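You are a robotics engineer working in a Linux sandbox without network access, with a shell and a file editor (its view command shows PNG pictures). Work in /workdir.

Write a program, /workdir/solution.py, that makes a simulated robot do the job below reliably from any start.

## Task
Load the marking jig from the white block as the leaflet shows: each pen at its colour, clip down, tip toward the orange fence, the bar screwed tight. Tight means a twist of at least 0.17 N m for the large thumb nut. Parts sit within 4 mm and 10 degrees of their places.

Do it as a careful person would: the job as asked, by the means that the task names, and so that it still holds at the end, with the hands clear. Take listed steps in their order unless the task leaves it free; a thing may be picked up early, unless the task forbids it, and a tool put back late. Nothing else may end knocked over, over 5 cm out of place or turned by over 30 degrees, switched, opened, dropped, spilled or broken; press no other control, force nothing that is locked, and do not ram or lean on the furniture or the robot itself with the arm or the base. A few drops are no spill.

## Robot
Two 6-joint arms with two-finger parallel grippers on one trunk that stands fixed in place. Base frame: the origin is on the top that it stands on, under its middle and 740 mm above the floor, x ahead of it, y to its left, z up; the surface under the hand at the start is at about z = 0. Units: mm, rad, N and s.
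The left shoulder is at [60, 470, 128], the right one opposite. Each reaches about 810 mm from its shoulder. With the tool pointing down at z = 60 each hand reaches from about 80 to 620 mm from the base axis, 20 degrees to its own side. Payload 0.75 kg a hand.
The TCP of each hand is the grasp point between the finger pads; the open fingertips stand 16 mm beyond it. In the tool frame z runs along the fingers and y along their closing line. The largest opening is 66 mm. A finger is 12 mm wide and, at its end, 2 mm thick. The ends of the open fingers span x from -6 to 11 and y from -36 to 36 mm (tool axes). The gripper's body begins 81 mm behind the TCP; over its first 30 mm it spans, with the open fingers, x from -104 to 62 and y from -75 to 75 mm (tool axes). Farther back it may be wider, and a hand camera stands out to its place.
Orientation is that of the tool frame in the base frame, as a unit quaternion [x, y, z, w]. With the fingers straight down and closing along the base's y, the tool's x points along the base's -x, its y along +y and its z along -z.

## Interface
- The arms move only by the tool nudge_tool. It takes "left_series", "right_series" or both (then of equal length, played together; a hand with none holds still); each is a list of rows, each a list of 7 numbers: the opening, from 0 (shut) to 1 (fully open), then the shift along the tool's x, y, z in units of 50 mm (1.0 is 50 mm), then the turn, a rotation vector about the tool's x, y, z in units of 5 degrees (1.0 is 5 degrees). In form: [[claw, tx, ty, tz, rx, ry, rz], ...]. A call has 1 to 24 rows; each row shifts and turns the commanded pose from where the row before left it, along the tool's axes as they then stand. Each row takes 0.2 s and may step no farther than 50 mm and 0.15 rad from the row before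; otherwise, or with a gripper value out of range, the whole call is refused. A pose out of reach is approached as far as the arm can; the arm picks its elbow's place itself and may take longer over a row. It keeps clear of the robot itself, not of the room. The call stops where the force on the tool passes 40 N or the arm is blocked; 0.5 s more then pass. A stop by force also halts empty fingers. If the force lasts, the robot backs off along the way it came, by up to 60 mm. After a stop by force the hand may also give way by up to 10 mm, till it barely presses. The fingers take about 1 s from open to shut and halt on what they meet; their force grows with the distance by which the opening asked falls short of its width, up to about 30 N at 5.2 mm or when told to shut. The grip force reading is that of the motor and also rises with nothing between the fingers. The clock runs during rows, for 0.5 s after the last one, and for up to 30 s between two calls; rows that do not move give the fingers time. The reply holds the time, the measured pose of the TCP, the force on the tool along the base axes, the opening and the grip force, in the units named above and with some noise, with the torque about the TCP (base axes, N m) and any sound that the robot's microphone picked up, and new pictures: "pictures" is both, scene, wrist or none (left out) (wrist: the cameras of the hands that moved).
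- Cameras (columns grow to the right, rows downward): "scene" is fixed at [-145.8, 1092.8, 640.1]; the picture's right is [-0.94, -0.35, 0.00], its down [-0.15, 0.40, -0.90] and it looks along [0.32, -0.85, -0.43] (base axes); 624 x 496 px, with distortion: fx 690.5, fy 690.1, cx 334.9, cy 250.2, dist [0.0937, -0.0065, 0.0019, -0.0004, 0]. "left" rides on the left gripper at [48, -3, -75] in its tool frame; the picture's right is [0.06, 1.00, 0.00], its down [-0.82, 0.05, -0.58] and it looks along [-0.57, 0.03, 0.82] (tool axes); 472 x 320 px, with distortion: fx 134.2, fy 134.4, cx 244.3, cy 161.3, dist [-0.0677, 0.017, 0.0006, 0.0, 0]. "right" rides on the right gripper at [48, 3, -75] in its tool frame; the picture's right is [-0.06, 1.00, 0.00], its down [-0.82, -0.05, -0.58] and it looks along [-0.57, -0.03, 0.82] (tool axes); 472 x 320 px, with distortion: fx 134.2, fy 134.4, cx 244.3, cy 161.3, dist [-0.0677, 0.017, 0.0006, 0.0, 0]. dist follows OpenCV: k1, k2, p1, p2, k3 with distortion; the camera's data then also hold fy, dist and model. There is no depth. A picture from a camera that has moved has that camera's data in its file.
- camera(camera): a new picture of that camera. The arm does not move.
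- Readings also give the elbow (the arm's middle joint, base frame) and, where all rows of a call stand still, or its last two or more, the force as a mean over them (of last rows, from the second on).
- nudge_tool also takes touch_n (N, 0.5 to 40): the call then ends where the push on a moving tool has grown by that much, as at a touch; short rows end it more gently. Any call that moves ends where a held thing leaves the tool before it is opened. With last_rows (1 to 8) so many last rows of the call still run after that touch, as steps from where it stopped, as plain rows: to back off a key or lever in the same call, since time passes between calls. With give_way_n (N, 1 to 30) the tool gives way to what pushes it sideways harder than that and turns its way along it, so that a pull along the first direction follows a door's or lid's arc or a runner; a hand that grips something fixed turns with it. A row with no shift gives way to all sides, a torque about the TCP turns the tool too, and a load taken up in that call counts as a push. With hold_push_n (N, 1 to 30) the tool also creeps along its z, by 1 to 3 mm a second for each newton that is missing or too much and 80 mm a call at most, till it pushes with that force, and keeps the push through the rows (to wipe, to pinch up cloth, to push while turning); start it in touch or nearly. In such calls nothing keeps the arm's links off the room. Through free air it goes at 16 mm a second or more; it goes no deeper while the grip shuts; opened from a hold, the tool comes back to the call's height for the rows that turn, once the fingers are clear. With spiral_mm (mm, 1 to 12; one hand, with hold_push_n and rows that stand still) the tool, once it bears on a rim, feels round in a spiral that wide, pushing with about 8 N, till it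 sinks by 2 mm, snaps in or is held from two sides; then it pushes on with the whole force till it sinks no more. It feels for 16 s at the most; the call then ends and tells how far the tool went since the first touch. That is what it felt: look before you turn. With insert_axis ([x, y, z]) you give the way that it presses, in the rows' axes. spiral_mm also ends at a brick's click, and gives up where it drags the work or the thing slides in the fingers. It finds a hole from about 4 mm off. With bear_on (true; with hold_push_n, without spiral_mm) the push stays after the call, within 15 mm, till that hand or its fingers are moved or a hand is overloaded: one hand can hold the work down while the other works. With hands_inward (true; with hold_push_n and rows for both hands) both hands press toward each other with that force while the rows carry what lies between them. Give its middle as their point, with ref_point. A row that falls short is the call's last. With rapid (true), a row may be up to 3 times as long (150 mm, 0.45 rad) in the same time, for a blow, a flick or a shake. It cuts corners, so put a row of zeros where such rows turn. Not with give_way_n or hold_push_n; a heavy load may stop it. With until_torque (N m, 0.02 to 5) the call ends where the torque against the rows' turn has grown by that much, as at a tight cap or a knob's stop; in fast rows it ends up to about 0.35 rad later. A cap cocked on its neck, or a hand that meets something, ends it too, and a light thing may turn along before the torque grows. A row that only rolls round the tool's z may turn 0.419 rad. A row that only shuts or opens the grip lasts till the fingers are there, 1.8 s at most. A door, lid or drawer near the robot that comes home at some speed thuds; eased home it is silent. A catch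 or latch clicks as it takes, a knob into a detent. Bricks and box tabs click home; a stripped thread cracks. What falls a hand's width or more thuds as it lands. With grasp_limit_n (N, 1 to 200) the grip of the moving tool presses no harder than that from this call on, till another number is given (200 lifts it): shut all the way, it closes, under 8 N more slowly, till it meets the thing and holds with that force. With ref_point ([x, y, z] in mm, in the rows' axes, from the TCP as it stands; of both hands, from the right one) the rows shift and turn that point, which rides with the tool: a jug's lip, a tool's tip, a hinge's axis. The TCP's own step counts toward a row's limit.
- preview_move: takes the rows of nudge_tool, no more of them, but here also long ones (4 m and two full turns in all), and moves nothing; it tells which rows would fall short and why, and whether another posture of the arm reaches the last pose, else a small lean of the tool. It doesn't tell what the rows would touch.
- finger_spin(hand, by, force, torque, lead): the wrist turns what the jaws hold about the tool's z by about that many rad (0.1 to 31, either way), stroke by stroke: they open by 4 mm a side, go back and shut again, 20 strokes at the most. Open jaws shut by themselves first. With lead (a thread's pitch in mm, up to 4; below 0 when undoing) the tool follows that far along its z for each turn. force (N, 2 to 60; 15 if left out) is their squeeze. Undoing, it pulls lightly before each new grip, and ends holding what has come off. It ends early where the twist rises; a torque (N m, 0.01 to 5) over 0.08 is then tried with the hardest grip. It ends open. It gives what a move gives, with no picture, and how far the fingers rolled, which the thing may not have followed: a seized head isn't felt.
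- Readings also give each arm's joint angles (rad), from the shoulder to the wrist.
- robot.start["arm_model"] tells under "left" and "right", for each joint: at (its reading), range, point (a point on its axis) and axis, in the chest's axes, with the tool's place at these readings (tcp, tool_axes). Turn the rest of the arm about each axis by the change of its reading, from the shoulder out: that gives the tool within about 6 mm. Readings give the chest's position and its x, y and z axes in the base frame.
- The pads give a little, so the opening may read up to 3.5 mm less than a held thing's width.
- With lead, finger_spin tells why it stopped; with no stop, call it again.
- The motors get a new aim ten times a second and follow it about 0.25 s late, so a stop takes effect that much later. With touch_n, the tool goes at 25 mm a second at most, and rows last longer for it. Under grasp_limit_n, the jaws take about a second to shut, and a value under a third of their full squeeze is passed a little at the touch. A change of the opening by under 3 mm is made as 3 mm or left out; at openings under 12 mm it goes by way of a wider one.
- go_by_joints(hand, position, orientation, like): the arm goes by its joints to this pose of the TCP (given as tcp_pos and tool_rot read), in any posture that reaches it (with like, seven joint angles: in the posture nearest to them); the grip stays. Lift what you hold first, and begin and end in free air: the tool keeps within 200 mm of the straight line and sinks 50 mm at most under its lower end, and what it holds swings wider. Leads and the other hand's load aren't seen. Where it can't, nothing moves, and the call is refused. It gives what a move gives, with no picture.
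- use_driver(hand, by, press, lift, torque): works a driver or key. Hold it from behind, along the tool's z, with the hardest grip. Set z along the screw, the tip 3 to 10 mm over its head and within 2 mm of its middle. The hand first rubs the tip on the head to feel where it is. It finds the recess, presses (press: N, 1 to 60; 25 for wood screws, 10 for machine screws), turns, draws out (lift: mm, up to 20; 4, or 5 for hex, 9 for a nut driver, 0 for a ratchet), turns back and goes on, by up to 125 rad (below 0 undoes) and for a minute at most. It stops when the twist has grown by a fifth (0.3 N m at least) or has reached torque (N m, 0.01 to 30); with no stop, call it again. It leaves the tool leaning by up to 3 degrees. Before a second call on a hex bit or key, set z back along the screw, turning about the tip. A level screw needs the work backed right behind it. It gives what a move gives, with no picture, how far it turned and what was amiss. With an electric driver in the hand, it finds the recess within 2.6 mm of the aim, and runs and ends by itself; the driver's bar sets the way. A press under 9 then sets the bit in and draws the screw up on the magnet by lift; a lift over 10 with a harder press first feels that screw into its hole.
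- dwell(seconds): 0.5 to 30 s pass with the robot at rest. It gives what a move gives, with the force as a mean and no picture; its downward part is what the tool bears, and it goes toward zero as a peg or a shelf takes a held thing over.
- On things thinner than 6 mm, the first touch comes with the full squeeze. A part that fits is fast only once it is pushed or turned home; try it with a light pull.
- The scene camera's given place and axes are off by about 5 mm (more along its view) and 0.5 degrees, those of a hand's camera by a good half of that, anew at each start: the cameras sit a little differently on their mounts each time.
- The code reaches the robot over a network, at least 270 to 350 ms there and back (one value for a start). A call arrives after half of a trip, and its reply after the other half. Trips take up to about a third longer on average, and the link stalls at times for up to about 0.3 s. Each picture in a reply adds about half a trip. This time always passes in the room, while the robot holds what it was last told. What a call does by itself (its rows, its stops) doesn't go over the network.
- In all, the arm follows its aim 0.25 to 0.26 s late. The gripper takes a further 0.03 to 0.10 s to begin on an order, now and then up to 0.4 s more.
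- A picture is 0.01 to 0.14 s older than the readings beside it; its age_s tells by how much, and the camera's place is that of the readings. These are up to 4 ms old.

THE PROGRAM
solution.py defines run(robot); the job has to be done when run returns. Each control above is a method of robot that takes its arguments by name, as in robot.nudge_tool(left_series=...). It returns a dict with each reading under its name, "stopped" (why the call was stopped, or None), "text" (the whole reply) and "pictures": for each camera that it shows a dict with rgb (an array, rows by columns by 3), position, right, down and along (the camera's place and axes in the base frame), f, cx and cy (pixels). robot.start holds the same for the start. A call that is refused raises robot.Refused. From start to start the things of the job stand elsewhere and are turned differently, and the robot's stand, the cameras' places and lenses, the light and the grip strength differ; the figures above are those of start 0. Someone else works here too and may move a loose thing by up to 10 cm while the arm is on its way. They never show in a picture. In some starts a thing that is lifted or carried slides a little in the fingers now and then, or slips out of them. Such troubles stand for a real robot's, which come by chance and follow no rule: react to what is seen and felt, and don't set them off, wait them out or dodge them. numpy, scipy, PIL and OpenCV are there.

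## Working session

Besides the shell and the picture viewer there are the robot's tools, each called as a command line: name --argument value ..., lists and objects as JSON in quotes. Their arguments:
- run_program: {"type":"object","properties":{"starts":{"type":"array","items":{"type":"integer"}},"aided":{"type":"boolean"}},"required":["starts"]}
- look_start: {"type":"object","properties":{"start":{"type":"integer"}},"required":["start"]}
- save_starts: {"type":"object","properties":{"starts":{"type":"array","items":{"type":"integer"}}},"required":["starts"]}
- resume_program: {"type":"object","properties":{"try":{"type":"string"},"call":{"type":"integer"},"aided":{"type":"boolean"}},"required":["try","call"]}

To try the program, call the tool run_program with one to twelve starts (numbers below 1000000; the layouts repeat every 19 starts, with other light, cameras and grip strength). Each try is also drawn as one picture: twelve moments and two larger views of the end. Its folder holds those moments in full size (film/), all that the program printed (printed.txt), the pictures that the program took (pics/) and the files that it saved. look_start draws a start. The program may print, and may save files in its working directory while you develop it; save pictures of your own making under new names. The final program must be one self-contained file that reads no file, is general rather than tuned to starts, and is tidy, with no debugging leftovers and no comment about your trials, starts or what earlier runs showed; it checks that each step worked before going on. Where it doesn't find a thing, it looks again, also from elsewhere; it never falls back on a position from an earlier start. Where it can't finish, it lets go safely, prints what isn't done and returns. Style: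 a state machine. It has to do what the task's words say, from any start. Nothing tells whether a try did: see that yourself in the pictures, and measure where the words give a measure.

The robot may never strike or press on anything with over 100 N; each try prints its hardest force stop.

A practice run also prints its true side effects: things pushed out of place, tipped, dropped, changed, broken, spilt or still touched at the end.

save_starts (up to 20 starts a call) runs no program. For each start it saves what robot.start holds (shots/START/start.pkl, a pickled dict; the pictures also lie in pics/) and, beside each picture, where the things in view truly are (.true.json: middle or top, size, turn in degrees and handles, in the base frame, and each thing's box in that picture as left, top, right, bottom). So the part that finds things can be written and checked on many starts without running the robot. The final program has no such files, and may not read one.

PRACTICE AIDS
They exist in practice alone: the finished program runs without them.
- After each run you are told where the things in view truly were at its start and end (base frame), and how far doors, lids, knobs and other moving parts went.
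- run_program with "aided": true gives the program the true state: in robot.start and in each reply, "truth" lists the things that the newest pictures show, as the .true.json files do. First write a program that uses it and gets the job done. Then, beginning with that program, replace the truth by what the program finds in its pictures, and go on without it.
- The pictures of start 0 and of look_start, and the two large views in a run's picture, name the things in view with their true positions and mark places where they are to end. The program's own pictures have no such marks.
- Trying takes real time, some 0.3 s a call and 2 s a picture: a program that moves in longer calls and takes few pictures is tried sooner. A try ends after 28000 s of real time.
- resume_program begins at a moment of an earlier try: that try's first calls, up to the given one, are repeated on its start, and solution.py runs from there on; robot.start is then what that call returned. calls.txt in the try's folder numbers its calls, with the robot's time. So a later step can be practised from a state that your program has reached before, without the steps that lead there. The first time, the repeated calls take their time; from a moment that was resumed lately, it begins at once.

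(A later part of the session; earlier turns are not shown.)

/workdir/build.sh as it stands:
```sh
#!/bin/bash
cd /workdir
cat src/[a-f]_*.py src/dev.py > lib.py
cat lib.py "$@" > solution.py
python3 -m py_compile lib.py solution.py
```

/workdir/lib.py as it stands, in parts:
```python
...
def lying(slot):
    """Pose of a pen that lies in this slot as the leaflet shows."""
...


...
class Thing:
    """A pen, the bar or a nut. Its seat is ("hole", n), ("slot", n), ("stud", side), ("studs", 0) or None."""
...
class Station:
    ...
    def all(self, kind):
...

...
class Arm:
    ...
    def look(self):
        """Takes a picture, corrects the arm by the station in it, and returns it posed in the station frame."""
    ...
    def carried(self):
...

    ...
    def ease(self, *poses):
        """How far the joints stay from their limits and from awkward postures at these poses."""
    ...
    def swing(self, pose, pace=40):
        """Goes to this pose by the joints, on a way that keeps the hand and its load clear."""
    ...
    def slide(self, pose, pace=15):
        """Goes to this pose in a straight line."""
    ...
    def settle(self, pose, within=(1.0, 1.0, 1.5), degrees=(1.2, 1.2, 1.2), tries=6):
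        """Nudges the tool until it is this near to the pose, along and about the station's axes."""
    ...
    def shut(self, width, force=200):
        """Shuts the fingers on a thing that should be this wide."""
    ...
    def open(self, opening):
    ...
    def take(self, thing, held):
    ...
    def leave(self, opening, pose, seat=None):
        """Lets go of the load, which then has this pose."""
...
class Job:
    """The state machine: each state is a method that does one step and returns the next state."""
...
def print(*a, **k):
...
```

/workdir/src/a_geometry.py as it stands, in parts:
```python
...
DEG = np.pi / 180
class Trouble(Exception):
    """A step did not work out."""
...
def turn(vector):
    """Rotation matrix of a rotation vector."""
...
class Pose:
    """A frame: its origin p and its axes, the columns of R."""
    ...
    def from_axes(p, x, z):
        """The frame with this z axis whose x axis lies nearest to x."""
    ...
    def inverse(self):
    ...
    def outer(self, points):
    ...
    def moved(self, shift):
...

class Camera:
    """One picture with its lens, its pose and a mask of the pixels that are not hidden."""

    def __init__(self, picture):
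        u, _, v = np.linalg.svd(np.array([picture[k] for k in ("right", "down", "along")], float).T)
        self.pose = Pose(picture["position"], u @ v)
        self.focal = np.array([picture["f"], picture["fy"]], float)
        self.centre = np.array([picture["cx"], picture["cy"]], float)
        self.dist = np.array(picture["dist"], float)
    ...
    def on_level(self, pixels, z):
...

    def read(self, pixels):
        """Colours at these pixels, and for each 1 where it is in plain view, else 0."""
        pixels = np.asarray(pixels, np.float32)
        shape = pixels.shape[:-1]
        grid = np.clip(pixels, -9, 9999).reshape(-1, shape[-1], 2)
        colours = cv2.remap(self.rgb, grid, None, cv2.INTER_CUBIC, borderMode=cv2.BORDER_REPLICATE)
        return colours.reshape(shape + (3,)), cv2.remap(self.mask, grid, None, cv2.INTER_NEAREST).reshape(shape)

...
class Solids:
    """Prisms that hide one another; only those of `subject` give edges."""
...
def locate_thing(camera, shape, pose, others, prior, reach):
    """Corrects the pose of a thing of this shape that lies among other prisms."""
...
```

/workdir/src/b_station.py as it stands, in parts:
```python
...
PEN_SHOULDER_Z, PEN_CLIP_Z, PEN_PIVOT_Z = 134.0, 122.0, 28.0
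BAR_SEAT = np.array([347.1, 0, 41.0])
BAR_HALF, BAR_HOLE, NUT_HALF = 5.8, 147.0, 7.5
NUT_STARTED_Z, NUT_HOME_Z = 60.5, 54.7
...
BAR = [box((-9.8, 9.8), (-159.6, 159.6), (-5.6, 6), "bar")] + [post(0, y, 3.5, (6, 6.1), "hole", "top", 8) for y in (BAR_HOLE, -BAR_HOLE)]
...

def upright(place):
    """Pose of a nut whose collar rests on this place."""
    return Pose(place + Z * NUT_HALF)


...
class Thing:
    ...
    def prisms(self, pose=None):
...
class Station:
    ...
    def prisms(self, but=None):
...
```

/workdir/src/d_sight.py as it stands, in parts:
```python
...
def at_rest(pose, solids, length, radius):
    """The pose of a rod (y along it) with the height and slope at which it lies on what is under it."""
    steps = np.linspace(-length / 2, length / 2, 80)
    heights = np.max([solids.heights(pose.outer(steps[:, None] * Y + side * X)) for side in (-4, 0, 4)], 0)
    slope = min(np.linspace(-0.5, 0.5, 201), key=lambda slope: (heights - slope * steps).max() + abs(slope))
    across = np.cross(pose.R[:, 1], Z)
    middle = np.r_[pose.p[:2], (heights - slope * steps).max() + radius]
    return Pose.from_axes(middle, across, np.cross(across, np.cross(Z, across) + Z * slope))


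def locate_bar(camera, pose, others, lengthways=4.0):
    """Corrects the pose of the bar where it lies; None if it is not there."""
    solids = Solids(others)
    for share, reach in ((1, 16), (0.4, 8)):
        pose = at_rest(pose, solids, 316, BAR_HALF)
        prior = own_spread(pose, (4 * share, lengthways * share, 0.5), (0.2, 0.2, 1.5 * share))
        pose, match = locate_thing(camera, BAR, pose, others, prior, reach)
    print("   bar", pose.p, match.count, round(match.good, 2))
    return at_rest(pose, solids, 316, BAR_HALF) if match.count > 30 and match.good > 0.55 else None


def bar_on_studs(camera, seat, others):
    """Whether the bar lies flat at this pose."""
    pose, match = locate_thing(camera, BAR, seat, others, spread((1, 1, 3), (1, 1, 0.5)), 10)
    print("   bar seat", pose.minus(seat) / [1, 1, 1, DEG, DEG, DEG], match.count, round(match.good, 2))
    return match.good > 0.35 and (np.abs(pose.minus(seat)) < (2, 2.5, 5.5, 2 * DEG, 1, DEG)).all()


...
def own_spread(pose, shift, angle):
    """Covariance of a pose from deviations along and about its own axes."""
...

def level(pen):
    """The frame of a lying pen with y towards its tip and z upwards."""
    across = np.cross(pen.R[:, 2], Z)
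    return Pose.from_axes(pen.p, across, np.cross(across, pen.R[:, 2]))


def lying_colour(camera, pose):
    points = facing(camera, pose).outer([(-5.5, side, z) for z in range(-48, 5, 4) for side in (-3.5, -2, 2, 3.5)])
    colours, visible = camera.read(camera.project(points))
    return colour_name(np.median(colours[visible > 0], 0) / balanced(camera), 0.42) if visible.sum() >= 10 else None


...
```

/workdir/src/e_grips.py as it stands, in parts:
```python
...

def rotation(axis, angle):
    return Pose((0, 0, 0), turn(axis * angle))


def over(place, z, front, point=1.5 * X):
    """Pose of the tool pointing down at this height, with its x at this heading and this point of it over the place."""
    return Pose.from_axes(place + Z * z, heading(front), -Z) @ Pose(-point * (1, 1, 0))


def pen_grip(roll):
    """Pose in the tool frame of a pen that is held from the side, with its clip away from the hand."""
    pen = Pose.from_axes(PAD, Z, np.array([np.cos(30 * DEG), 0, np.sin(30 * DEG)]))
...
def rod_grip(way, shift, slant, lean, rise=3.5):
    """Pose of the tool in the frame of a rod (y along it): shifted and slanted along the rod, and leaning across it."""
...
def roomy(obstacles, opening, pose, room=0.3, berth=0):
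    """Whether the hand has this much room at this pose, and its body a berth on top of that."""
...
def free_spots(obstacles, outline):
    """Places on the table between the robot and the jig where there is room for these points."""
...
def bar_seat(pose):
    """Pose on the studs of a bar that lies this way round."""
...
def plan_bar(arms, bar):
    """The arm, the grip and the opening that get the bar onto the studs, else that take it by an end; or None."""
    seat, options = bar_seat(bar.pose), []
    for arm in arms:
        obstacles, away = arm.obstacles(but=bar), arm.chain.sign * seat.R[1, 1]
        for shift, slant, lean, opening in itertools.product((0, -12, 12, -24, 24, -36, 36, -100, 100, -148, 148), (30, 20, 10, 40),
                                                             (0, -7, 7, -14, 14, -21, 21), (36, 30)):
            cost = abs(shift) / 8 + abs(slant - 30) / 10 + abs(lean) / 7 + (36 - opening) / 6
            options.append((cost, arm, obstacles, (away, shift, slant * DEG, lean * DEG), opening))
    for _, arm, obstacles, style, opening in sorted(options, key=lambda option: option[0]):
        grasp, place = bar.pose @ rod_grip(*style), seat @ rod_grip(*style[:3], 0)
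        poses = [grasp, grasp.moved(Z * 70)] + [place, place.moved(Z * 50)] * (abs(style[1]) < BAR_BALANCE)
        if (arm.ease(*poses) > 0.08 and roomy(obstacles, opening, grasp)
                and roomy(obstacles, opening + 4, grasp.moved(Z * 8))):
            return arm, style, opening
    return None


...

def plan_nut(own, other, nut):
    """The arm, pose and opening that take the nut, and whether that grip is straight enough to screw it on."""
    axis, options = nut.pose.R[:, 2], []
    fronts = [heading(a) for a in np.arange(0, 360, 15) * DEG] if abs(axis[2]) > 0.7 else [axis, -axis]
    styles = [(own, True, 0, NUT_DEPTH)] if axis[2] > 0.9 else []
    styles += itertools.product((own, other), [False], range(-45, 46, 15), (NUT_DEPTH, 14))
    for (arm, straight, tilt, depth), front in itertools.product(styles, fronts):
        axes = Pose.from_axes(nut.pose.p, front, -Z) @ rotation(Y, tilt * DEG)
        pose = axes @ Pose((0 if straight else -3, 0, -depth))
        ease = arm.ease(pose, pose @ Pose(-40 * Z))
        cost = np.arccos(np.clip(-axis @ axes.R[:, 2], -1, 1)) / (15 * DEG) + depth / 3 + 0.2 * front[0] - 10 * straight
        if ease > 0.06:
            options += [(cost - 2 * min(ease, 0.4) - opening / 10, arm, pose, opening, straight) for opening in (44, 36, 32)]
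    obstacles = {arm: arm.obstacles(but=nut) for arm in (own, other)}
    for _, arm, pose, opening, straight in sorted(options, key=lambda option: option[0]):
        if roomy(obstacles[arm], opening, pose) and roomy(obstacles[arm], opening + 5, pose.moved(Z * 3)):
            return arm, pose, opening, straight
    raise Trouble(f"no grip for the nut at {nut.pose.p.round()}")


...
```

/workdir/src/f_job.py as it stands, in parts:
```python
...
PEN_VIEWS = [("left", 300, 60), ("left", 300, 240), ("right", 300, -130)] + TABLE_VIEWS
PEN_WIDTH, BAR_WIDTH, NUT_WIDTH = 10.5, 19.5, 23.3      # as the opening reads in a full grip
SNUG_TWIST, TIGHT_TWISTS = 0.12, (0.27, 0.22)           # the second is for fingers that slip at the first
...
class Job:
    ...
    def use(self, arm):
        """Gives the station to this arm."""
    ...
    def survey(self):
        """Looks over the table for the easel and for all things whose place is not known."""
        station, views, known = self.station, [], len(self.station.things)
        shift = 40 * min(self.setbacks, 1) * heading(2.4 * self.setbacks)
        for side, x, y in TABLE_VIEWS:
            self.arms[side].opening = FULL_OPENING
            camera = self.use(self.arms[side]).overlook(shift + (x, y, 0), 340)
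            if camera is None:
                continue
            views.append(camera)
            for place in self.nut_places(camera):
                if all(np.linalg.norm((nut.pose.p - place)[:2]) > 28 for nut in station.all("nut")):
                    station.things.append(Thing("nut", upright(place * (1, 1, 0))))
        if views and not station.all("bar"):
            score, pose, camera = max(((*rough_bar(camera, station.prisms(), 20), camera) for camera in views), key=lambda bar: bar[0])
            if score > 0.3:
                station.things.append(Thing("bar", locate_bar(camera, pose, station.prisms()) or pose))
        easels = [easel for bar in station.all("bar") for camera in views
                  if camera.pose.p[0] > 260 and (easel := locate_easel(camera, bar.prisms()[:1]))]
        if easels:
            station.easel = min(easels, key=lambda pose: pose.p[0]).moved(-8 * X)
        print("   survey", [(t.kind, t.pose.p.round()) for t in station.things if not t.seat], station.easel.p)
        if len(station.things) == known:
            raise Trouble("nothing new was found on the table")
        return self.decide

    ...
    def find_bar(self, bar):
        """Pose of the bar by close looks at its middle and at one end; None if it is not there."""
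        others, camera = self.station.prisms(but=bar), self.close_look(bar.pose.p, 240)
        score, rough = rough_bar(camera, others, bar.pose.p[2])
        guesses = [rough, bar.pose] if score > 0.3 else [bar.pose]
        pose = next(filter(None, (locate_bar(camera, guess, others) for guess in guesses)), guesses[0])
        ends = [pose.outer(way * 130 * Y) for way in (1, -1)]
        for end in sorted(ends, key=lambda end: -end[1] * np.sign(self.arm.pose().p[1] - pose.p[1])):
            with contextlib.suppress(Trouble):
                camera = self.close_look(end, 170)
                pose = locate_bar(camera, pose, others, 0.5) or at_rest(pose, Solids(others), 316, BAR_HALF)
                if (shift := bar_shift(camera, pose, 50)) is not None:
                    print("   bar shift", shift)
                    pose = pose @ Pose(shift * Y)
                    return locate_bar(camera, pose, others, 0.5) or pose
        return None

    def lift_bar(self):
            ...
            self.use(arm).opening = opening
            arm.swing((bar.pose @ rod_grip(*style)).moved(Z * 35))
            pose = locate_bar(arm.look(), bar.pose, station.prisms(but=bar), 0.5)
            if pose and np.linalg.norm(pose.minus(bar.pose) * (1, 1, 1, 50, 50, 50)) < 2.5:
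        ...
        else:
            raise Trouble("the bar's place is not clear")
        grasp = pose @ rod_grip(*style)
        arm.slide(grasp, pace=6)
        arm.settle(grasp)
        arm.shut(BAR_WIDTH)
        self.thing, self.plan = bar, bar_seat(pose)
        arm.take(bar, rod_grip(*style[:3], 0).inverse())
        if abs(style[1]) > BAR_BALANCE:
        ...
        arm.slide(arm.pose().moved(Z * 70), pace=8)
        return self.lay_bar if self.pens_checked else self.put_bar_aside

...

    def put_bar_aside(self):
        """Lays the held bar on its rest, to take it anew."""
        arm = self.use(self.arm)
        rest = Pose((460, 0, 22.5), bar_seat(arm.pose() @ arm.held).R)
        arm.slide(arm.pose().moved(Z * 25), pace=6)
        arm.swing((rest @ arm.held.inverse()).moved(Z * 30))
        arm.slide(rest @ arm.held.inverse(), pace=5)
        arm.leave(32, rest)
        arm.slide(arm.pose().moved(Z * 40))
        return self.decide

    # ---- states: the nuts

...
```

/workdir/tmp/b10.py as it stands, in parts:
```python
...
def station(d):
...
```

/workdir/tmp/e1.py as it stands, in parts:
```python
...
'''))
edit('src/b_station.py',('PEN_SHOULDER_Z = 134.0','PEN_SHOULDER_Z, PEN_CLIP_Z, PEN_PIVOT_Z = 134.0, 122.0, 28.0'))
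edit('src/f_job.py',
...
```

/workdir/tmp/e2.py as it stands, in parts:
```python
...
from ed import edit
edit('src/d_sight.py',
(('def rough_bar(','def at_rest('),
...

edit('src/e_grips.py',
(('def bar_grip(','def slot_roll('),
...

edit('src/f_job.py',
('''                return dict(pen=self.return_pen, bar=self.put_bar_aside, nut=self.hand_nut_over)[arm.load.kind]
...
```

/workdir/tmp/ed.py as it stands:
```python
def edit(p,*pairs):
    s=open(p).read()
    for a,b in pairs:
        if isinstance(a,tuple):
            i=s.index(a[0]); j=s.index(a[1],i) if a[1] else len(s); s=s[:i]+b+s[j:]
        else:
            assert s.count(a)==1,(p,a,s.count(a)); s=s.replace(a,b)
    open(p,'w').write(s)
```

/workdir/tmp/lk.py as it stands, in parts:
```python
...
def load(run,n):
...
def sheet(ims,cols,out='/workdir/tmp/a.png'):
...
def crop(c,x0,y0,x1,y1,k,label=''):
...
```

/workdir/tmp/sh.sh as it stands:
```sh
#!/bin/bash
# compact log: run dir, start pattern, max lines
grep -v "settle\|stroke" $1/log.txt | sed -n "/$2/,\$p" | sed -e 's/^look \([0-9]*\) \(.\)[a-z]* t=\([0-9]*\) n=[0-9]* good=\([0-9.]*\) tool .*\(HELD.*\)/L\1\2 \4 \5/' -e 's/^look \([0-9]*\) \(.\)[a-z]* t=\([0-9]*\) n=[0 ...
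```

View /workdir/tmp/a.png

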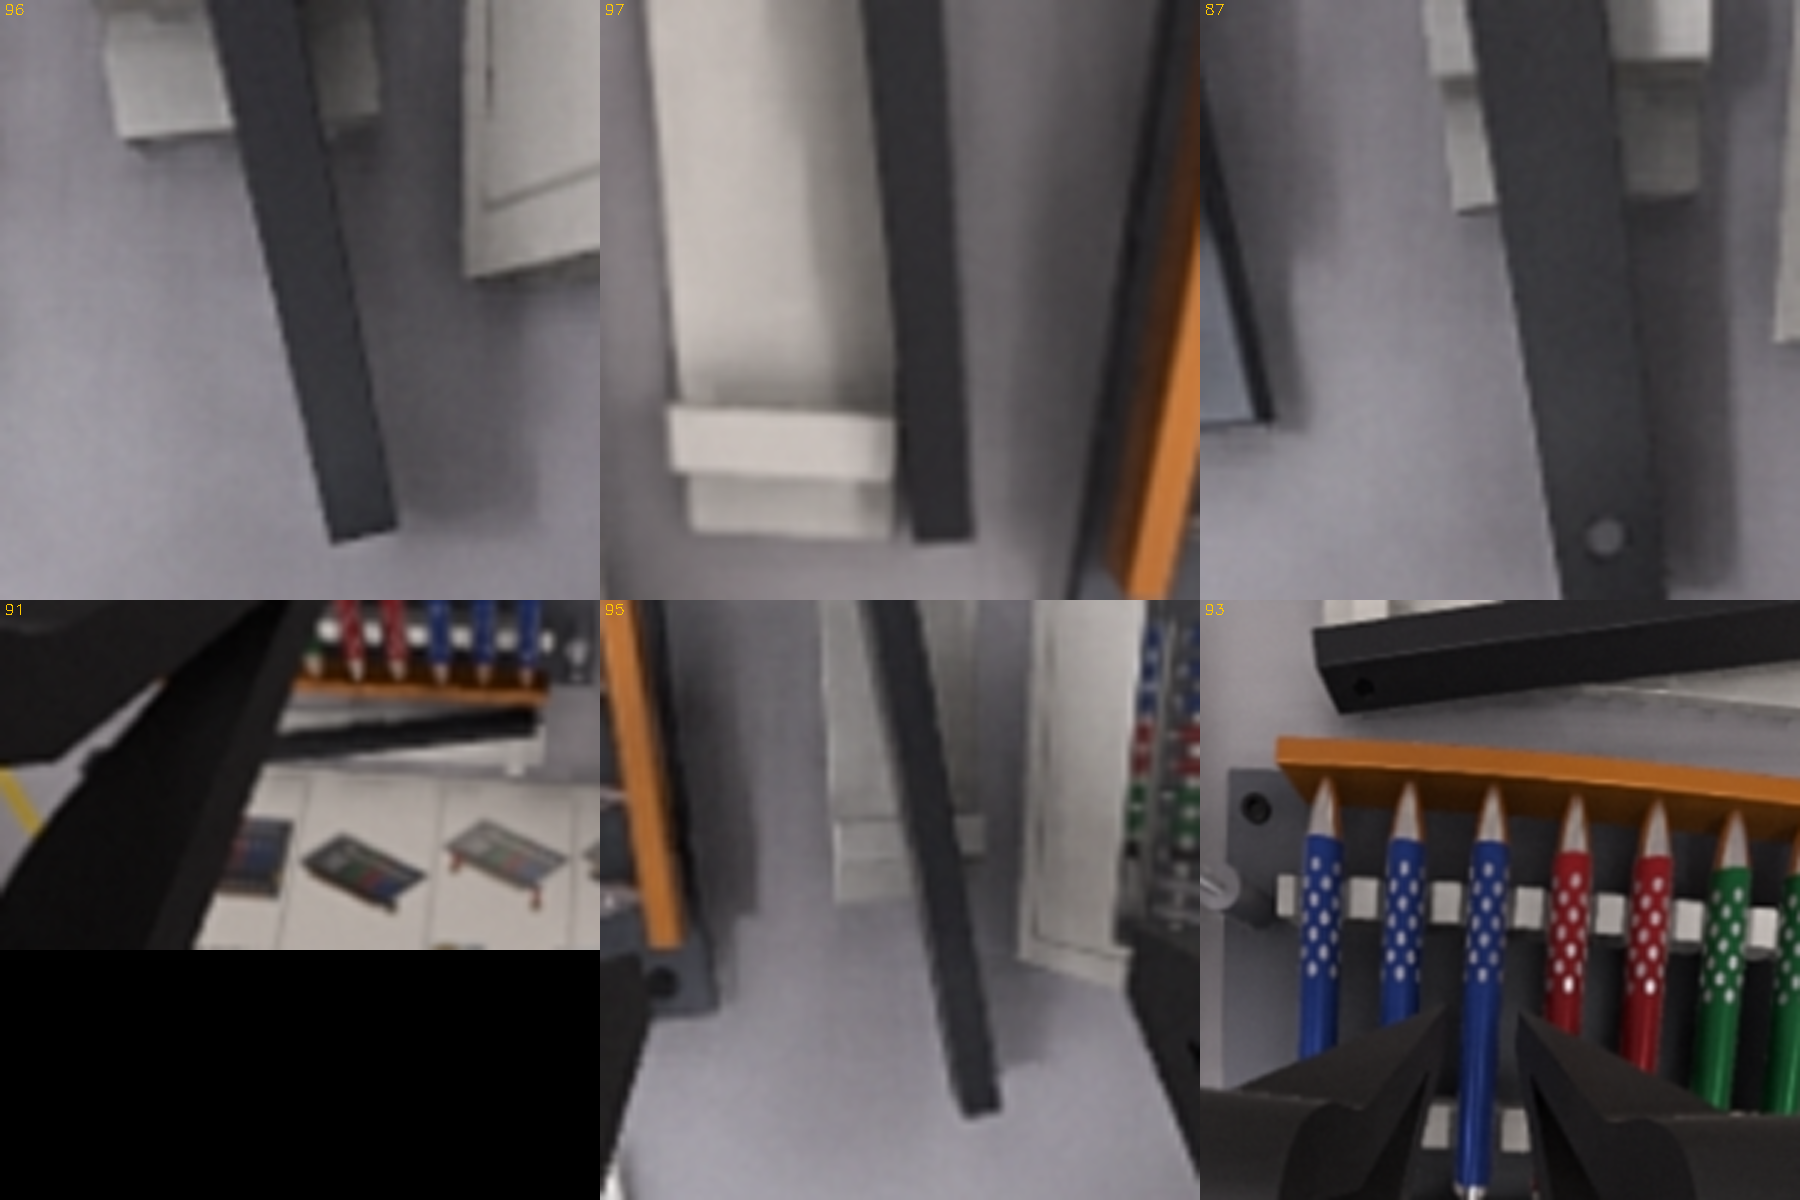

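```bash
cd /workdir && cp -r src old/src_027 && python3 - <<'E'
import sys; sys.path.insert(0,'tmp')
from ed import edit
edit('src/e_grips.py', ("""def rotation(axis, angle):
    return Pose((0, 0, 0), turn(axis * angle))


""", ""),
 ("""        grasp, place = bar.pose @ rod_grip(*style), seat @ rod_grip(*style[:3], 0)
""", """        grasp, place = along_bar(bar.pose) @ rod_grip(*style), seat @ rod_grip(*style[:3], 0)
"""),
 ("""def plan_nut(own""", '''def plan_bar_aside(arm):
    """Where the held bar is laid, and the tool's pose for it; held on edge, it is leant until it will fall flat."""
    obstacles, bar = arm.obstacles(), arm.pose() @ arm.held
    outline = np.array([(x, y, 0) for x in (-22, 0, 22) for y in range(-160, 161, 20)])
    for spot in [BAR_REST] + free_spots(obstacles, outline):
        flat = Pose(spot + Z * BAR_HALF, bar_seat(bar).R)
        for lean in np.array([45, -45, 39, -39] if arm.width < 16 else [0]) * DEG:
            leant = Pose(flat.p - 12 * np.sign(lean) * X) @ rotation(Y, lean) @ Pose((0, 0, 0), flat.R)
            pose = leant @ (ON_EDGE if lean else Pose((0, 0, 0))) @ arm.held.inverse()
            pose = pose.moved(Z * (spot[2] + 1 - pose.outer(arm.carried()[0].corners)[:, 2].min()))
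            if arm.ease(pose, pose.moved(Z * 30), pose @ Pose(-25 * Z)) > 0.03 and roomy(obstacles, arm.width + 6, pose):
                return flat, pose
    raise Trouble("no place to lay the bar down")


def plan_nut(own'''))
edit('src/a_geometry.py', ("""class Camera:""", '''def rotation(axis, angle):
    return Pose((0, 0, 0), turn(axis * angle))


def rod_frame(middle, along):
    """The frame of a lying rod, with y along it and z upwards."""
    across = np.cross(along, Z)
    return Pose.from_axes(middle, across, np.cross(across, along))


class Camera:'''))
edit('src/b_station.py', ("""BAR_SEAT = np.array([347.1, 0, 41.0])
""", """BAR_SEAT, BAR_REST = np.array([347.1, 0, 41.0]), np.array([460.0, 0, 15.6])
ON_EDGE = rotation(Y, 90 * DEG)
"""),
("""def upright(place):""", '''def along_pen(pose):
    return rod_frame(pose.p, pose.R[:, 2])


def along_bar(pose):
    return rod_frame(pose.p, pose.R[:, 1])


def on_edge(bar):
    return abs(bar.R[2, 2]) < 0.7


def upright(place):'''))
edit('src/d_sight.py',
 ("""    across = np.cross(pose.R[:, 1], Z)
    middle = np.r_[pose.p[:2], (heights - slope * steps).max() + radius]
    return Pose.from_axes(middle, across, np.cross(across, np.cross(Z, across) + Z * slope))
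""", """    return rod_frame(np.r_[pose.p[:2], (heights - slope * steps).max() + radius], pose.R[:, 1] * (1, 1, 0) + Z * slope)
"""),
 (("def locate_bar(", "def bar_on_studs"), '''def bar_at_rest(pose, solids):
    return at_rest(pose, solids, 316, 10) @ ON_EDGE if on_edge(pose) else at_rest(pose, solids, 316, BAR_HALF)


def locate_bar(camera, guesses, others, lengthways=4.0):
    """Pose of the bar where it lies, from the guess that fits best; None if it is not there."""
    solids, best = Solids(others), (0.55, None)
    for pose in guesses:
        for share, reach in ((1, 16), (0.4, 8)):
            pose = bar_at_rest(pose, solids)
            prior = own_spread(along_bar(pose), (4 * share, lengthways * share, 0.5), (0.2, 0.2, 1.5 * share))
            pose, match = locate_thing(camera, BAR, pose, others, prior, reach)
        print("   bar", pose.p, on_edge(pose), match.count, round(match.good, 2))
        if match.count > 30 and match.good > best[0]:
            best = match.good + 0.05, bar_at_rest(pose, solids)
    return best[1]


'''),
 (("def level(pen):", "def lying_colour"), ""))
import re
for f in ('src/e_grips.py','src/f_job.py'):
    s=open(f).read(); s=re.sub(r'(?<![\w.])level\(', 'along_pen(', s); open(f,'w').write(s)
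edit('src/f_job.py',
 ("locate_bar(camera, pose, station.prisms()) or pose", "locate_bar(camera, [pose], station.prisms()) or pose"),
 ("""PEN_WIDTH, BAR_WIDTH, NUT_WIDTH = 10.5, 19.5, 23.3      # as the opening reads in a full grip""",
  """PEN_WIDTH, BAR_WIDTH, EDGE_WIDTH, NUT_WIDTH = 10.5, 19.5, 11.5, 23.3    # as the opening reads in a full grip"""),
 ("""        pose = next(filter(None, (locate_bar(camera, guess, others) for guess in guesses)), guesses[0])
""", """        pose = locate_bar(camera, guesses + [guess @ ON_EDGE for guess in guesses], others) or guesses[0]
        if on_edge(pose):
            return pose
"""),
 ("guesses = [rough, bar.pose] if score > 0.3 else [bar.pose]", "guesses = [rough, along_bar(bar.pose)] if score > 0.3 else [along_bar(bar.pose)]"),
 ("pose = locate_bar(camera, pose, others, 0.5) or at_rest(pose, Solids(others), 316, BAR_HALF)", "pose = locate_bar(camera, [pose], others, 0.5) or bar_at_rest(pose, Solids(others))"),
 ("return locate_bar(camera, pose, others, 0.5) or pose", "return locate_bar(camera, [pose], others, 0.5) or pose"),
 ("arm.swing((bar.pose @ rod_grip(*style)).moved(Z * 35))", "arm.swing((along_bar(bar.pose) @ rod_grip(*style)).moved(Z * 35))"),
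 ("locate_bar(arm.look(), bar.pose, station.prisms(but=bar), 0.5)", "locate_bar(arm.look(), [bar.pose], station.prisms(but=bar), 0.5)"),
 ("""        grasp = pose @ rod_grip(*style)
        arm.slide(grasp, pace=6)
        arm.settle(grasp)
        arm.shut(BAR_WIDTH)
""", """        grasp = along_bar(pose) @ rod_grip(*style)
        arm.slide(grasp, pace=6)
        arm.settle(grasp)
        arm.shut(EDGE_WIDTH if on_edge(pose) else BAR_WIDTH)
"""),
 ("arm.take(bar, rod_grip(*style[:3], 0).inverse())", "arm.take(bar, (along_bar(pose) @ rod_grip(*style[:3], 0)).inverse() @ pose)"),
 ("return self.lay_bar if self.pens_checked else self.put_bar_aside", "return self.lay_bar if self.pens_checked and not on_edge(pose) else self.put_bar_aside"),
 (("    def put_bar_aside(self):", "    # ---- states: the nuts"), '''    def put_bar_aside(self):
        """Lays the held bar down flat, to take it anew."""
        arm = self.use(self.arm)
        arm.slide(arm.pose().moved(Z * 25), pace=6)
        flat, pose = plan_bar_aside(arm)
        arm.swing(pose.moved(Z * 30))
        arm.slide(pose, pace=5)
        arm.leave(arm.width + 7, flat)
        arm.slide(pose @ Pose(-25 * Z), pace=5)
        return self.decide

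'''))
E
grep -n "on_level" src/[a-f]*.py; cat src/x10.py; grep -n " 84[0-9]\.[0-9] s\| 85[0-9]\.[0-9] s" runs/027_start83/calls.txt; cat src/x8.py
```

```text
src/a_geometry.py:135:    def on_level(self, pixels, z):

def probe(self):
    self.station.things = [Thing("pen", lying(s), "grey", ("slot", s)) for s in range(10)] + [Thing("bar", Pose(BAR_SEAT), seat=("studs", 0))]
    self.station.things += [Thing("nut", Pose(STUDS[s] + Z * NUT_HOME_Z), seat=("stud", s)) for s in STUDS]
    self.find_station()
    for side in ("right", "left"):
        arm = self.use(self.arms[side]); p = STUDS[side] + Z * NUT_HOME_Z
        arm.opening = 36
        arm.swing(Pose(p + 40 * Z, DOWN)); arm.look()
        arm.slide(Pose(p + SCREW_DEPTH * Z, DOWN), pace=6); arm.look()
        arm.settle(Pose(p + SCREW_DEPTH * Z, DOWN)); arm.steady(); arm.shut(NUT_WIDTH)
        q0, a0 = arm.q[5], arm.aim[5]
        out = []
        for step in [-0.03] * 8 + [-0.08] * 10 + [0.08] * 8 + [0.04] * 18:
            arm.roll(step, 0.1)
            r = arm.reply; q = arm.q[5]
            arm.picture()
            t = [t for t in arm.last_truth if "nut" in t["name"] and t["centre"][1] * p[1] > 0]
            out.append(f"{arm.chain.sign * (q - q0) / DEG:.0f}/{t and t[0]['yaw']:.0f}/{r[side + '_torque'][2]}")
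        say(side, " ".join(out))
        arm.open(36); arm.slide(arm.pose().moved(Z * 50))
Job.decide = probe
_wake_up = Job.wake_up
def wake_up(self):
    for arm in self.arms.values():
        arm.open(66)
        self.robot.start["pictures"][arm.side] = self.robot.camera(camera=arm.side)["pictures"][arm.side]
    return _wake_up(self)
Job.wake_up = wake_up
376:376 840.4 s go_by_joints
377:377 842.7 s dwell
378:378 844.2 s nudge_tool
379:379 845.2 s go_by_joints
380:380 849.4 s nudge_tool
381:381 850.7 s nudge_tool
382:382 851.8 s go_by_joints
383:383 854.9 s nudge_tool
384:384 855.2 s camera
385:385 857.0 s go_by_joints

def run(robot):
    job = Job(robot); job.wake_up(); job.find_station()
    arm = job.arms["right"]
    arm.swing(Pose((150,-330,200), DOWN))
    sh = arm.chain.shoulder + arm.error[:3]
    def pv(pose):
        q = arm.solve(pose)
        if q is None: return "none"
        r = robot.preview_move(right_series=arm.rows([q]))
        return r
    r = pv(Pose(sh*(1,1,0)+(5,132,19), DOWN)); print({k:v for k,v in r.items()})
    for dist in (100,120,140,160,180,200):
        for front in (0,90,180,270):
            for tilt in (0,):
                a = 60*DEG
                p = Pose.from_axes(sh*(1,1,0)+dist*heading(a)+19*Z, heading(a+front*DEG+0.2), -Z)
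                r = pv(p); print(dist, front, None if r=="none" else arm.solve(p).round(2), r if r=="none" else r["text"][:230].replace("\n"," "))
    try:
        arm.travel([arm.reach(Pose(sh*(1,1,0)+(5,132,60), DOWN))])
    except Trouble as t: print("T", t)
    print(arm.reply["text"][:700]); print(arm.reply.keys(), arm.q-arm.aim)
```

```bash
cd /workdir && python3 - <<'E'
import sys; sys.path.insert(0,'tmp')
from ed import edit
edit('src/a_geometry.py', (("    def on_level(", "    def read("), ""))
E
cat > src/x13.py <<'E'

_wake_up2 = Job.wake_up
def wake_up(self):
    self.robot.start.setdefault("pictures", {})
    for arm in self.arms.values():
        arm.open(66)
        self.robot.start["pictures"][arm.side] = self.robot.camera(camera=arm.side)["pictures"][arm.side]
    state = _wake_up2(self)
    self.station.things = [Thing("pen", lying(s), None, ("slot", s)) for s in range(10)]
    return state
Job.wake_up = wake_up
def read_block(self):
    for pen in self.station.all("pen"): pen.colour = self.station.strip[pen.seat[1]]
    return self.decide
Job.read_block = read_block
E
./build.sh src/x12.py src/x13.py
```

```text
(no output)
```

resume_program --try "runs/027_start83" --call 381 --aided true

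```text
start 83: the program ran to its end; ended at 1676 s after 372 calls; force stops 0; side effects: none; picture: runs/028_start83/film.png
truly, at the start (base frame, mm): thick pen middle [301.0, 231.0, 76.0], turned 8.0 degrees; thick pen middle [259.0, 280.0, 76.0], turned -14.0 degrees; thick pen middle [385.0, 230.0, 76.0], turned 20.0 degrees; thick pen middle [385.0, 279.0, 76.0], turned 0.0 degrees; thick pen middle [259.0, 231.0, 76.0], turned -6.0 degrees; thick pen middle [301.0, 279.0, 76.0], turned 12.0 degrees; thick pen middle [427.0, 232.0, 76.0], turned -18.0 degrees; thick pen middle [343.0, 231.0, 76.0], turned 5.0 degrees; thick pen middle [427.0, 278.0, 76.0], turned 16.0 degrees; thick pen middle [343.0, 279.0, 76.0], turned -9.0 degrees; clamp bar middle [448.0, -37.0, 22.0], turned -84.0 degrees; large thumb nut middle [167.0, -69.0, 8.0], turned -143.0 degrees; large thumb nut middle [201.0, -178.0, 8.0], turned -126.0 degrees; leaflet middle [598.0, 55.0, 133.0], turned -92.0 degrees; ink refill middle [304.0, -386.0, 52.0], turned -90.0 degrees; ink refill middle [254.0, -386.0, 52.0], turned -90.0 degrees
truly, at the end (base frame, mm): thick pen middle [313.0, 117.0, 27.0], turned 90.0 degrees; thick pen middle [314.0, 65.0, 27.0], turned 90.0 degrees; thick pen middle [314.0, 91.0, 27.0], turned 90.0 degrees; thick pen middle [313.0, 13.0, 27.0], turned 90.0 degrees; thick pen middle [312.0, 39.0, 27.0], turned 90.0 degrees; thick pen middle [313.0, -39.0, 27.0], turned 90.0 degrees; thick pen middle [312.0, -13.0, 27.0], turned 90.0 degrees; thick pen middle [312.0, -65.0, 27.0], turned -90.0 degrees; thick pen middle [314.0, -117.0, 27.0], turned 90.0 degrees; thick pen middle [313.0, -91.0, 27.0], turned 90.0 degrees; clamp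 bar middle [347.0, 1.0, 41.0], turned -90.0 degrees; large thumb nut middle [347.0, 147.0, 55.0], turned 54.0 degrees; large thumb nut middle [347.0, -147.0, 55.0], turned -152.0 degrees; ink refill middle [254.0, -386.0, 52.0], turned -90.0 degrees; pen grip middle [255.0, -445.0, 33.0], turned -80.0 degrees; pen grip middle [305.0, -445.0, 33.0], turned -60.0 degrees
put_bar_aside: TEST DROP bar row 9 at [421.  -3. 154.] [0.43 0.83 0.34] w 0.0
the bar has slipped out of the right hand
lift_bar: TEST DROP bar row 10 at [451.  16.  82.] [ 0.   -0.02  1.  ] w 0.0
the bar has slipped out of the right hand
set_nut: TEST DROP nut row 1 at [ 347. -148.   90.] [ 0.01 -0.    1.  ] w 0.0
the nut has slipped out of the right hand
the nut has slipped out of the left hand
The jig is loaded.
```

```bash
cd /workdir && tmp/sh.sh runs/028_start83 survey 260 | sed 's/| seat [^|]*//g'
```

```text
== survey t 889.0 |L5r 0.91|L6r 0.83|L7l 0.76|L8l 0.83| bar [455.47 -32.73 18.05] False 126 0.48| survey [('nut', array([ 202., -178., 8.])), ('nut', array([168., -69., 8.])), ('bar', array([455., -32., 20.]))] [493.76 58.35 1.56]
== check_pens t 919.6 |L9l 0.85|L10l 0.86
== lift_bar t 939.6 |L11r 0.86| bar [457.18 -42.22 21.28] False 129 0.46| bar [456.72 -37.08 18.27] False 128 0.52| bar [451.9 -32.95 21.09] True 118 0.99| bar [451.88 -32.87 21.13] True 118 0.99| bar plan right (np.float64(1.0), 0, 0.5235987755982988, 0.0) 36|L12r 0.76| bar [451.54 -32.94 21.66] True 132 0.98
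== put_bar_aside t 975.6 |put_bar_aside: TEST DROP bar row 9 at [421. -3. 154.] [0.43 0.83 0.34] w 0.0
== recover t 984.0 |the bar has slipped out of the right hand
== survey t 994.0 |L13r 0.89|L14r 0.83|L15l 0.75|L16l 0.81| bar [449.39 16.96 13.91] False 113 0.92| survey [('nut', array([ 202., -178., 8.])), ('nut', array([168., -69., 8.])), ('bar', array([449., 17., 14.]))] [505.37 52.87 0.85]
== check_pens t 1018.5 |L17l 0.85|L18l 0.86
== lift_bar t 1039.0 |L19l 0.83| bar [450.37 16.99 14.03] False 72 0.94| bar [450.37 16.96 14.04] False 72 0.94| bar [453.73 17.06 15.49] True 59 0.97| bar [453.74 17.02 15.5 ] True 59 0.97|L20l 0.79| bar [450.37 16.96 14. ] False 174 0.92| bar shift -0.5| bar [450.38 16.92 14.02] False 174 0.92| bar plan right (np.float64(1.0), 0, 0.5235987755982988, 0.0) 36|L21r 0.78| bar [450.26 16.86 14.07] False 127 0.84|lift_bar: TEST DROP bar row 10 at [451. 16. 82.] [ 0. -0.02 1. ] w 0.0
== recover t 1089.8 |the bar has slipped out of the right hand
== survey t 1100.1 |L22r 0.88|L23r 0.85|L24l 0.76|L25l 0.78| bar [450.16 15.27 13.96] False 104 0.98| survey [('nut', array([ 202., -178., 8.])), ('nut', array([168., -69., 8.])), ('bar', array([450., 15., 14.]))] [505.4 54.56 0.59]
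== check_pens t 1124.7 |L26l 0.86|L27l 0.86
== lift_bar t 1145.0 |L28l 0.84| bar [451. 15.54 13.84] False 72 0.97| bar [451.01 15.52 13.85] False 72 0.97| bar [454.26 15.67 15.49] True 59 0.95| bar [454.26 15.65 15.5 ] True 59 0.95|L29l 0.80| bar [451.04 15.54 13.96] False 176 0.92| bar shift 0.0| bar [451.04 15.53 13.96] False 176 0.92| bar plan right (np.float64(1.0), 0, 0.5235987755982988, 0.0) 36|L30r 0.80| bar [451.01 15.52 13.93] False 130 0.85
== lay_bar t 1187.2 |L31r 0.92 HELD bar [-0.14 -0.49 0.17] tilt 178 yaw -90.0|L32r 0.90 HELD bar [-0.46 -0.83 0.69] tilt 178 yaw -90.0| watch [-0.09 0. 0.21 -0.13 -0.01 -0.09] 0.69 at [347.69 -1.47 69.51]|L33l 0.54| watch -0.5 0.47 at [347.94 -1.65 71.32]| bar height 1.1 [0.2, -1.4, 3.1]|L34r 0.84| bar seat [-0.03 0.31 0.72 0.4 0.02 0.26] 90 0.71
== lift_nut t 1222.0 |L35r 0.94| nut plan [ 201.8 -177.82 7.5 ] [0. 0. 1.] right True [ 0. 0. -1.] [-1. 0. 0.] 44|L36r 0.93| nut shift [-0.2 0.01 0. ]|L37r 0.78| nut shift [-0.15 -0.45 0. ]| rim 1.0
== set_nut t 1249.3 |L38r 0.84 HELD nut [ 0.21 -0.14 -0.1 ] tilt 1 yaw -126.0| hole in hand [ 0. 0. -0.]|set_nut: TEST DROP nut row 1 at [ 347. -148. 90.] [ 0.01 -0. 1. ] w 0.0
== recover t 1256.6 |the nut has slipped out of the right hand
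== screw_nut t 1267.3 |L39r 0.84| height 59.69097316408167 60.5|L40r 0.93| height 60.481854623708685 59.69097316408167|L41r 0.91| height 56.32194615432997 56.93015291366995| STOP 1385.1 stopped in row 15 (right hand): the torque grew by the amount asked; the commanded pose is now the measured one|L42r 0.95| height 54.3782828799037 54.7| STOP 1396.5 stopped in row 4 (right hand): the torque grew by the amount asked; the commanded pose is now the measured one
== lift_nut t 1400.3 |L43r 0.94| nut plan [167.86 -69.1 7.5 ] [0. 0. 1.] left True [ 0. 0. -1.] [-1. 0. 0.] 44|L44l 0.81| nut shift [-0.54 0.09 0. ]|L45l 0.83| nut shift [ 0.65 -2.51 0. ]| rim 1.0
== set_nut t 1430.7 |set_nut: TEST DROP nut row 3 at [230. -29. 66.] [0. 0.01 1. ] w 0.0
== recover t 1434.8 |the nut has slipped out of the left hand
== lift_nut t 1445.0 
== survey t 1445.0 |L46r 0.92|L47r 0.88|L48l 0.78|L49l 0.80| survey [('nut', array([-36., 291., 8.]))] [505.49 52.67 0.95]
== lift_nut t 1469.4 |L50l 0.79| nut plan [-33.36 292.6 12.5 ] [-0.85 -0.53 0. ] left False [ 0.6 0.37 -0.71] [0.6 0.37 0.71] 44|L51l 0.57|L52l 0.00
== hand_nut_over t 1495.5 | handover [135. 200. 7.5] [0. 0. 1.] [-0.32 -0.56 -0.77]|L53l 0.91 HELD nut [-0.93 -0.57 4.02] tilt 6 yaw 74.0
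== lift_nut t 1513.4 |L54l 0.88| nut plan [135.12 198.91 7.5 ] [0. 0. 1.] left True [ 0. 0. -1.] [-1. 0. 0.] 44|L55l 0.78| nut shift [ 0.12 -0.25 0. ]|L56l 0.81| nut shift [-0.05 -0.79 0. ]| rim 0.97
== set_nut t 1536.0 |L57l 0.84 HELD nut [-0.22 -0.24 0.81] tilt 1 yaw 74.0| hole in hand [-0.22 -0.03 0. ]|L58l 0.85 HELD nut [ 0.15 -0.18 0.86] tilt 1 yaw 74.0| hole in hand [-0.15 -0. 0. ]| nut on [-0.23 -0.02 0.16]|L59l 0.86 HELD nut [-0.12 0.01 -0.31] tilt 0 yaw 74.0| hole in hand [0. 0.05 0. ]
== screw_nut t 1554.3 |L60l 0.81| height 59.844508631106734 60.5|L61l 0.84| height 55.53103458729491 56.29439847049892| STOP 1657.9 stopped in row 9 (left hand): the torque grew by the amount asked; the commanded pose is now the measured one|L62l 0.90| height 53.84763076228495 54.7| STOP 1667.8 stopped in row 7 (left hand): the torque grew by the amount asked; the commanded pose is now the measured one
== finish t 1671.6 |The jig is loaded.|
```

```bash
cd /workdir && python3 - <<'E'
import sys; sys.path.insert(0,'tmp')
from ed import edit
edit('src/f_job.py',
 ("""        pose = locate_bar(camera, guesses + [guess @ ON_EDGE for guess in guesses], others) or guesses[0]
        if on_edge(pose):
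            return pose
""", """        pose = locate_bar(camera, guesses, others) or guesses[0]
        toppled = locate_bar(camera, [guess @ ON_EDGE for guess in guesses], others)
"""),
 ("""                    return locate_bar(camera, [pose], others, 0.5) or pose
        return None
""", """                    return locate_bar(camera, [pose], others, 0.5) or pose
        return toppled
"""),
 ("pose = locate_bar(arm.look(), [bar.pose], station.prisms(but=bar), 0.5)", "pose = locate_bar(arm.look(), [bar.pose, bar.pose @ ON_EDGE], station.prisms(but=bar), 0.5)"))
from lk import *
ims=[crop(load(28,n)['camera'],120,0,360,200,3,n) for n in (20,29,30,34,35,62)]
sheet(ims,3)
E
sed -i 's/^LEFT = .*/LEFT = dict(pen=4, bar=0, nut=0)/' src/x12.py; ./build.sh src/x12.py src/x13.py
```

```text
(no output)
```

View /workdir/tmp/a.png

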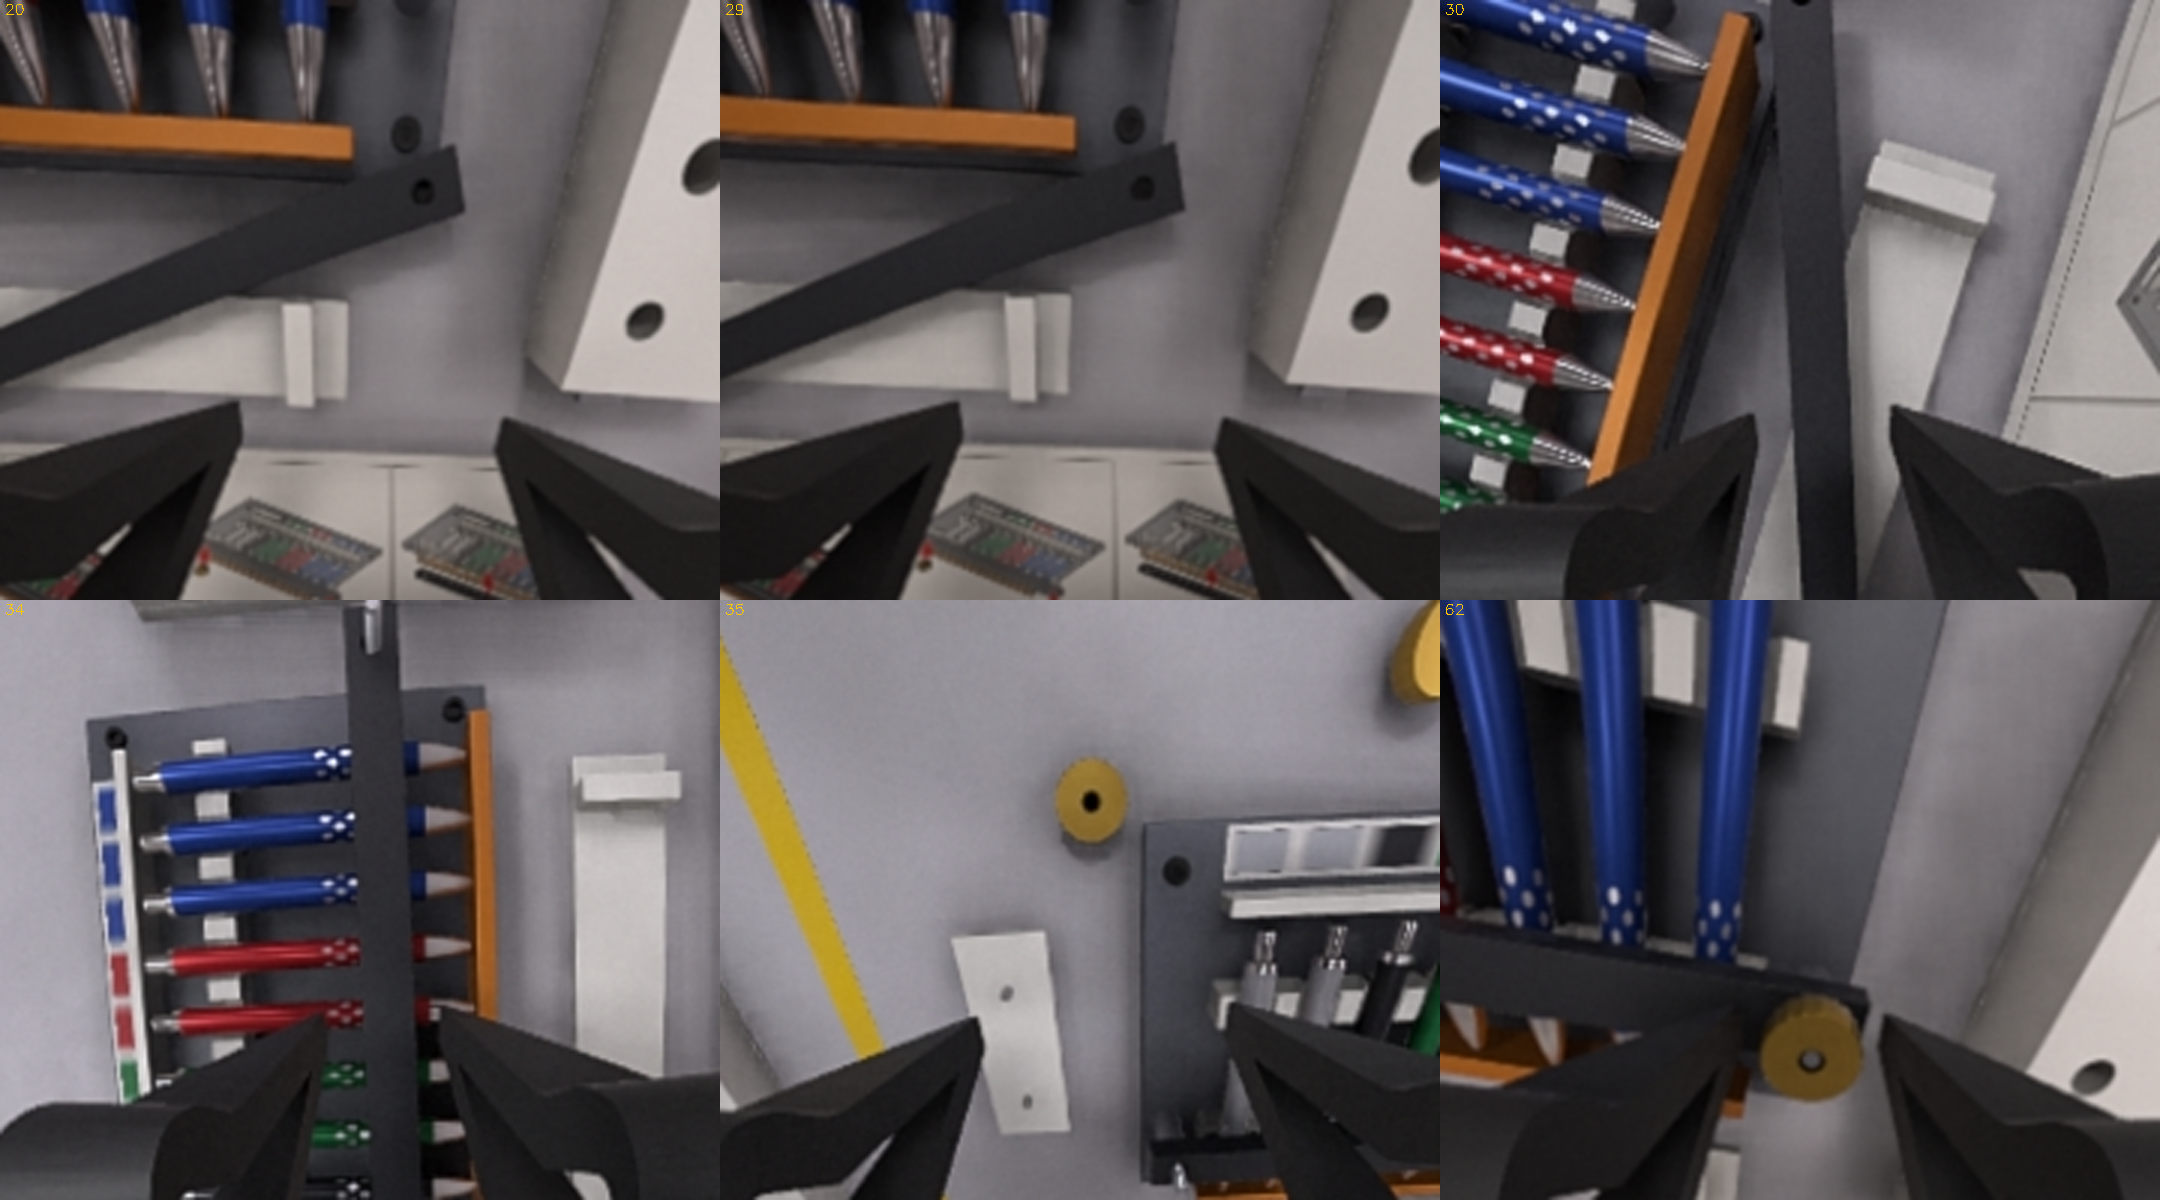

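resume_program --try "runs/027_start83" --call 381 --aided true

```text
start 83: the program ran to its end; ended at 1472 s after 279 calls; force stops 0; side effects: none; picture: runs/029_start83/film.png
truly, at the start (base frame, mm): thick pen middle [301.0, 231.0, 76.0], turned 8.0 degrees; thick pen middle [259.0, 280.0, 76.0], turned -14.0 degrees; thick pen middle [385.0, 230.0, 76.0], turned 20.0 degrees; thick pen middle [385.0, 279.0, 76.0], turned 0.0 degrees; thick pen middle [259.0, 231.0, 76.0], turned -6.0 degrees; thick pen middle [301.0, 279.0, 76.0], turned 12.0 degrees; thick pen middle [427.0, 232.0, 76.0], turned -18.0 degrees; thick pen middle [343.0, 231.0, 76.0], turned 5.0 degrees; thick pen middle [427.0, 278.0, 76.0], turned 16.0 degrees; thick pen middle [343.0, 279.0, 76.0], turned -9.0 degrees; clamp bar middle [448.0, -37.0, 22.0], turned -84.0 degrees; large thumb nut middle [167.0, -69.0, 8.0], turned -143.0 degrees; large thumb nut middle [201.0, -178.0, 8.0], turned -126.0 degrees; leaflet middle [598.0, 55.0, 133.0], turned -92.0 degrees; ink refill middle [304.0, -386.0, 52.0], turned -90.0 degrees; ink refill middle [254.0, -386.0, 52.0], turned -90.0 degrees
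truly, at the end (base frame, mm): thick pen middle [313.0, 117.0, 27.0], turned 90.0 degrees; thick pen middle [314.0, 65.0, 27.0], turned 90.0 degrees; thick pen middle [313.0, 91.0, 27.0], turned -90.0 degrees; thick pen middle [313.0, 13.0, 27.0], turned 90.0 degrees; thick pen middle [312.0, 39.0, 27.0], turned 90.0 degrees; thick pen middle [313.0, -39.0, 27.0], turned 90.0 degrees; thick pen middle [312.0, -13.0, 27.0], turned 90.0 degrees; thick pen middle [312.0, -65.0, 27.0], turned -90.0 degrees; thick pen middle [314.0, -117.0, 27.0], turned 90.0 degrees; thick pen middle [313.0, -91.0, 27.0], turned 90.0 degrees; clamp bar middle [347.0, 0.0, 41.0], turned -90.0 degrees; large thumb nut middle [347.0, 147.0, 55.0], turned -164.0 degrees; large thumb nut middle [347.0, -147.0, 55.0], turned -147.0 degrees; ink refill middle [254.0, -386.0, 52.0], turned -90.0 degrees; pen grip middle [255.0, -445.0, 33.0], turned -80.0 degrees; pen grip middle [305.0, -445.0, 33.0], turned -60.0 degrees
put_bar_aside: the right hand fell short of its aim
put_bar_aside: the right hand fell short of its aim
The jig is loaded.
```

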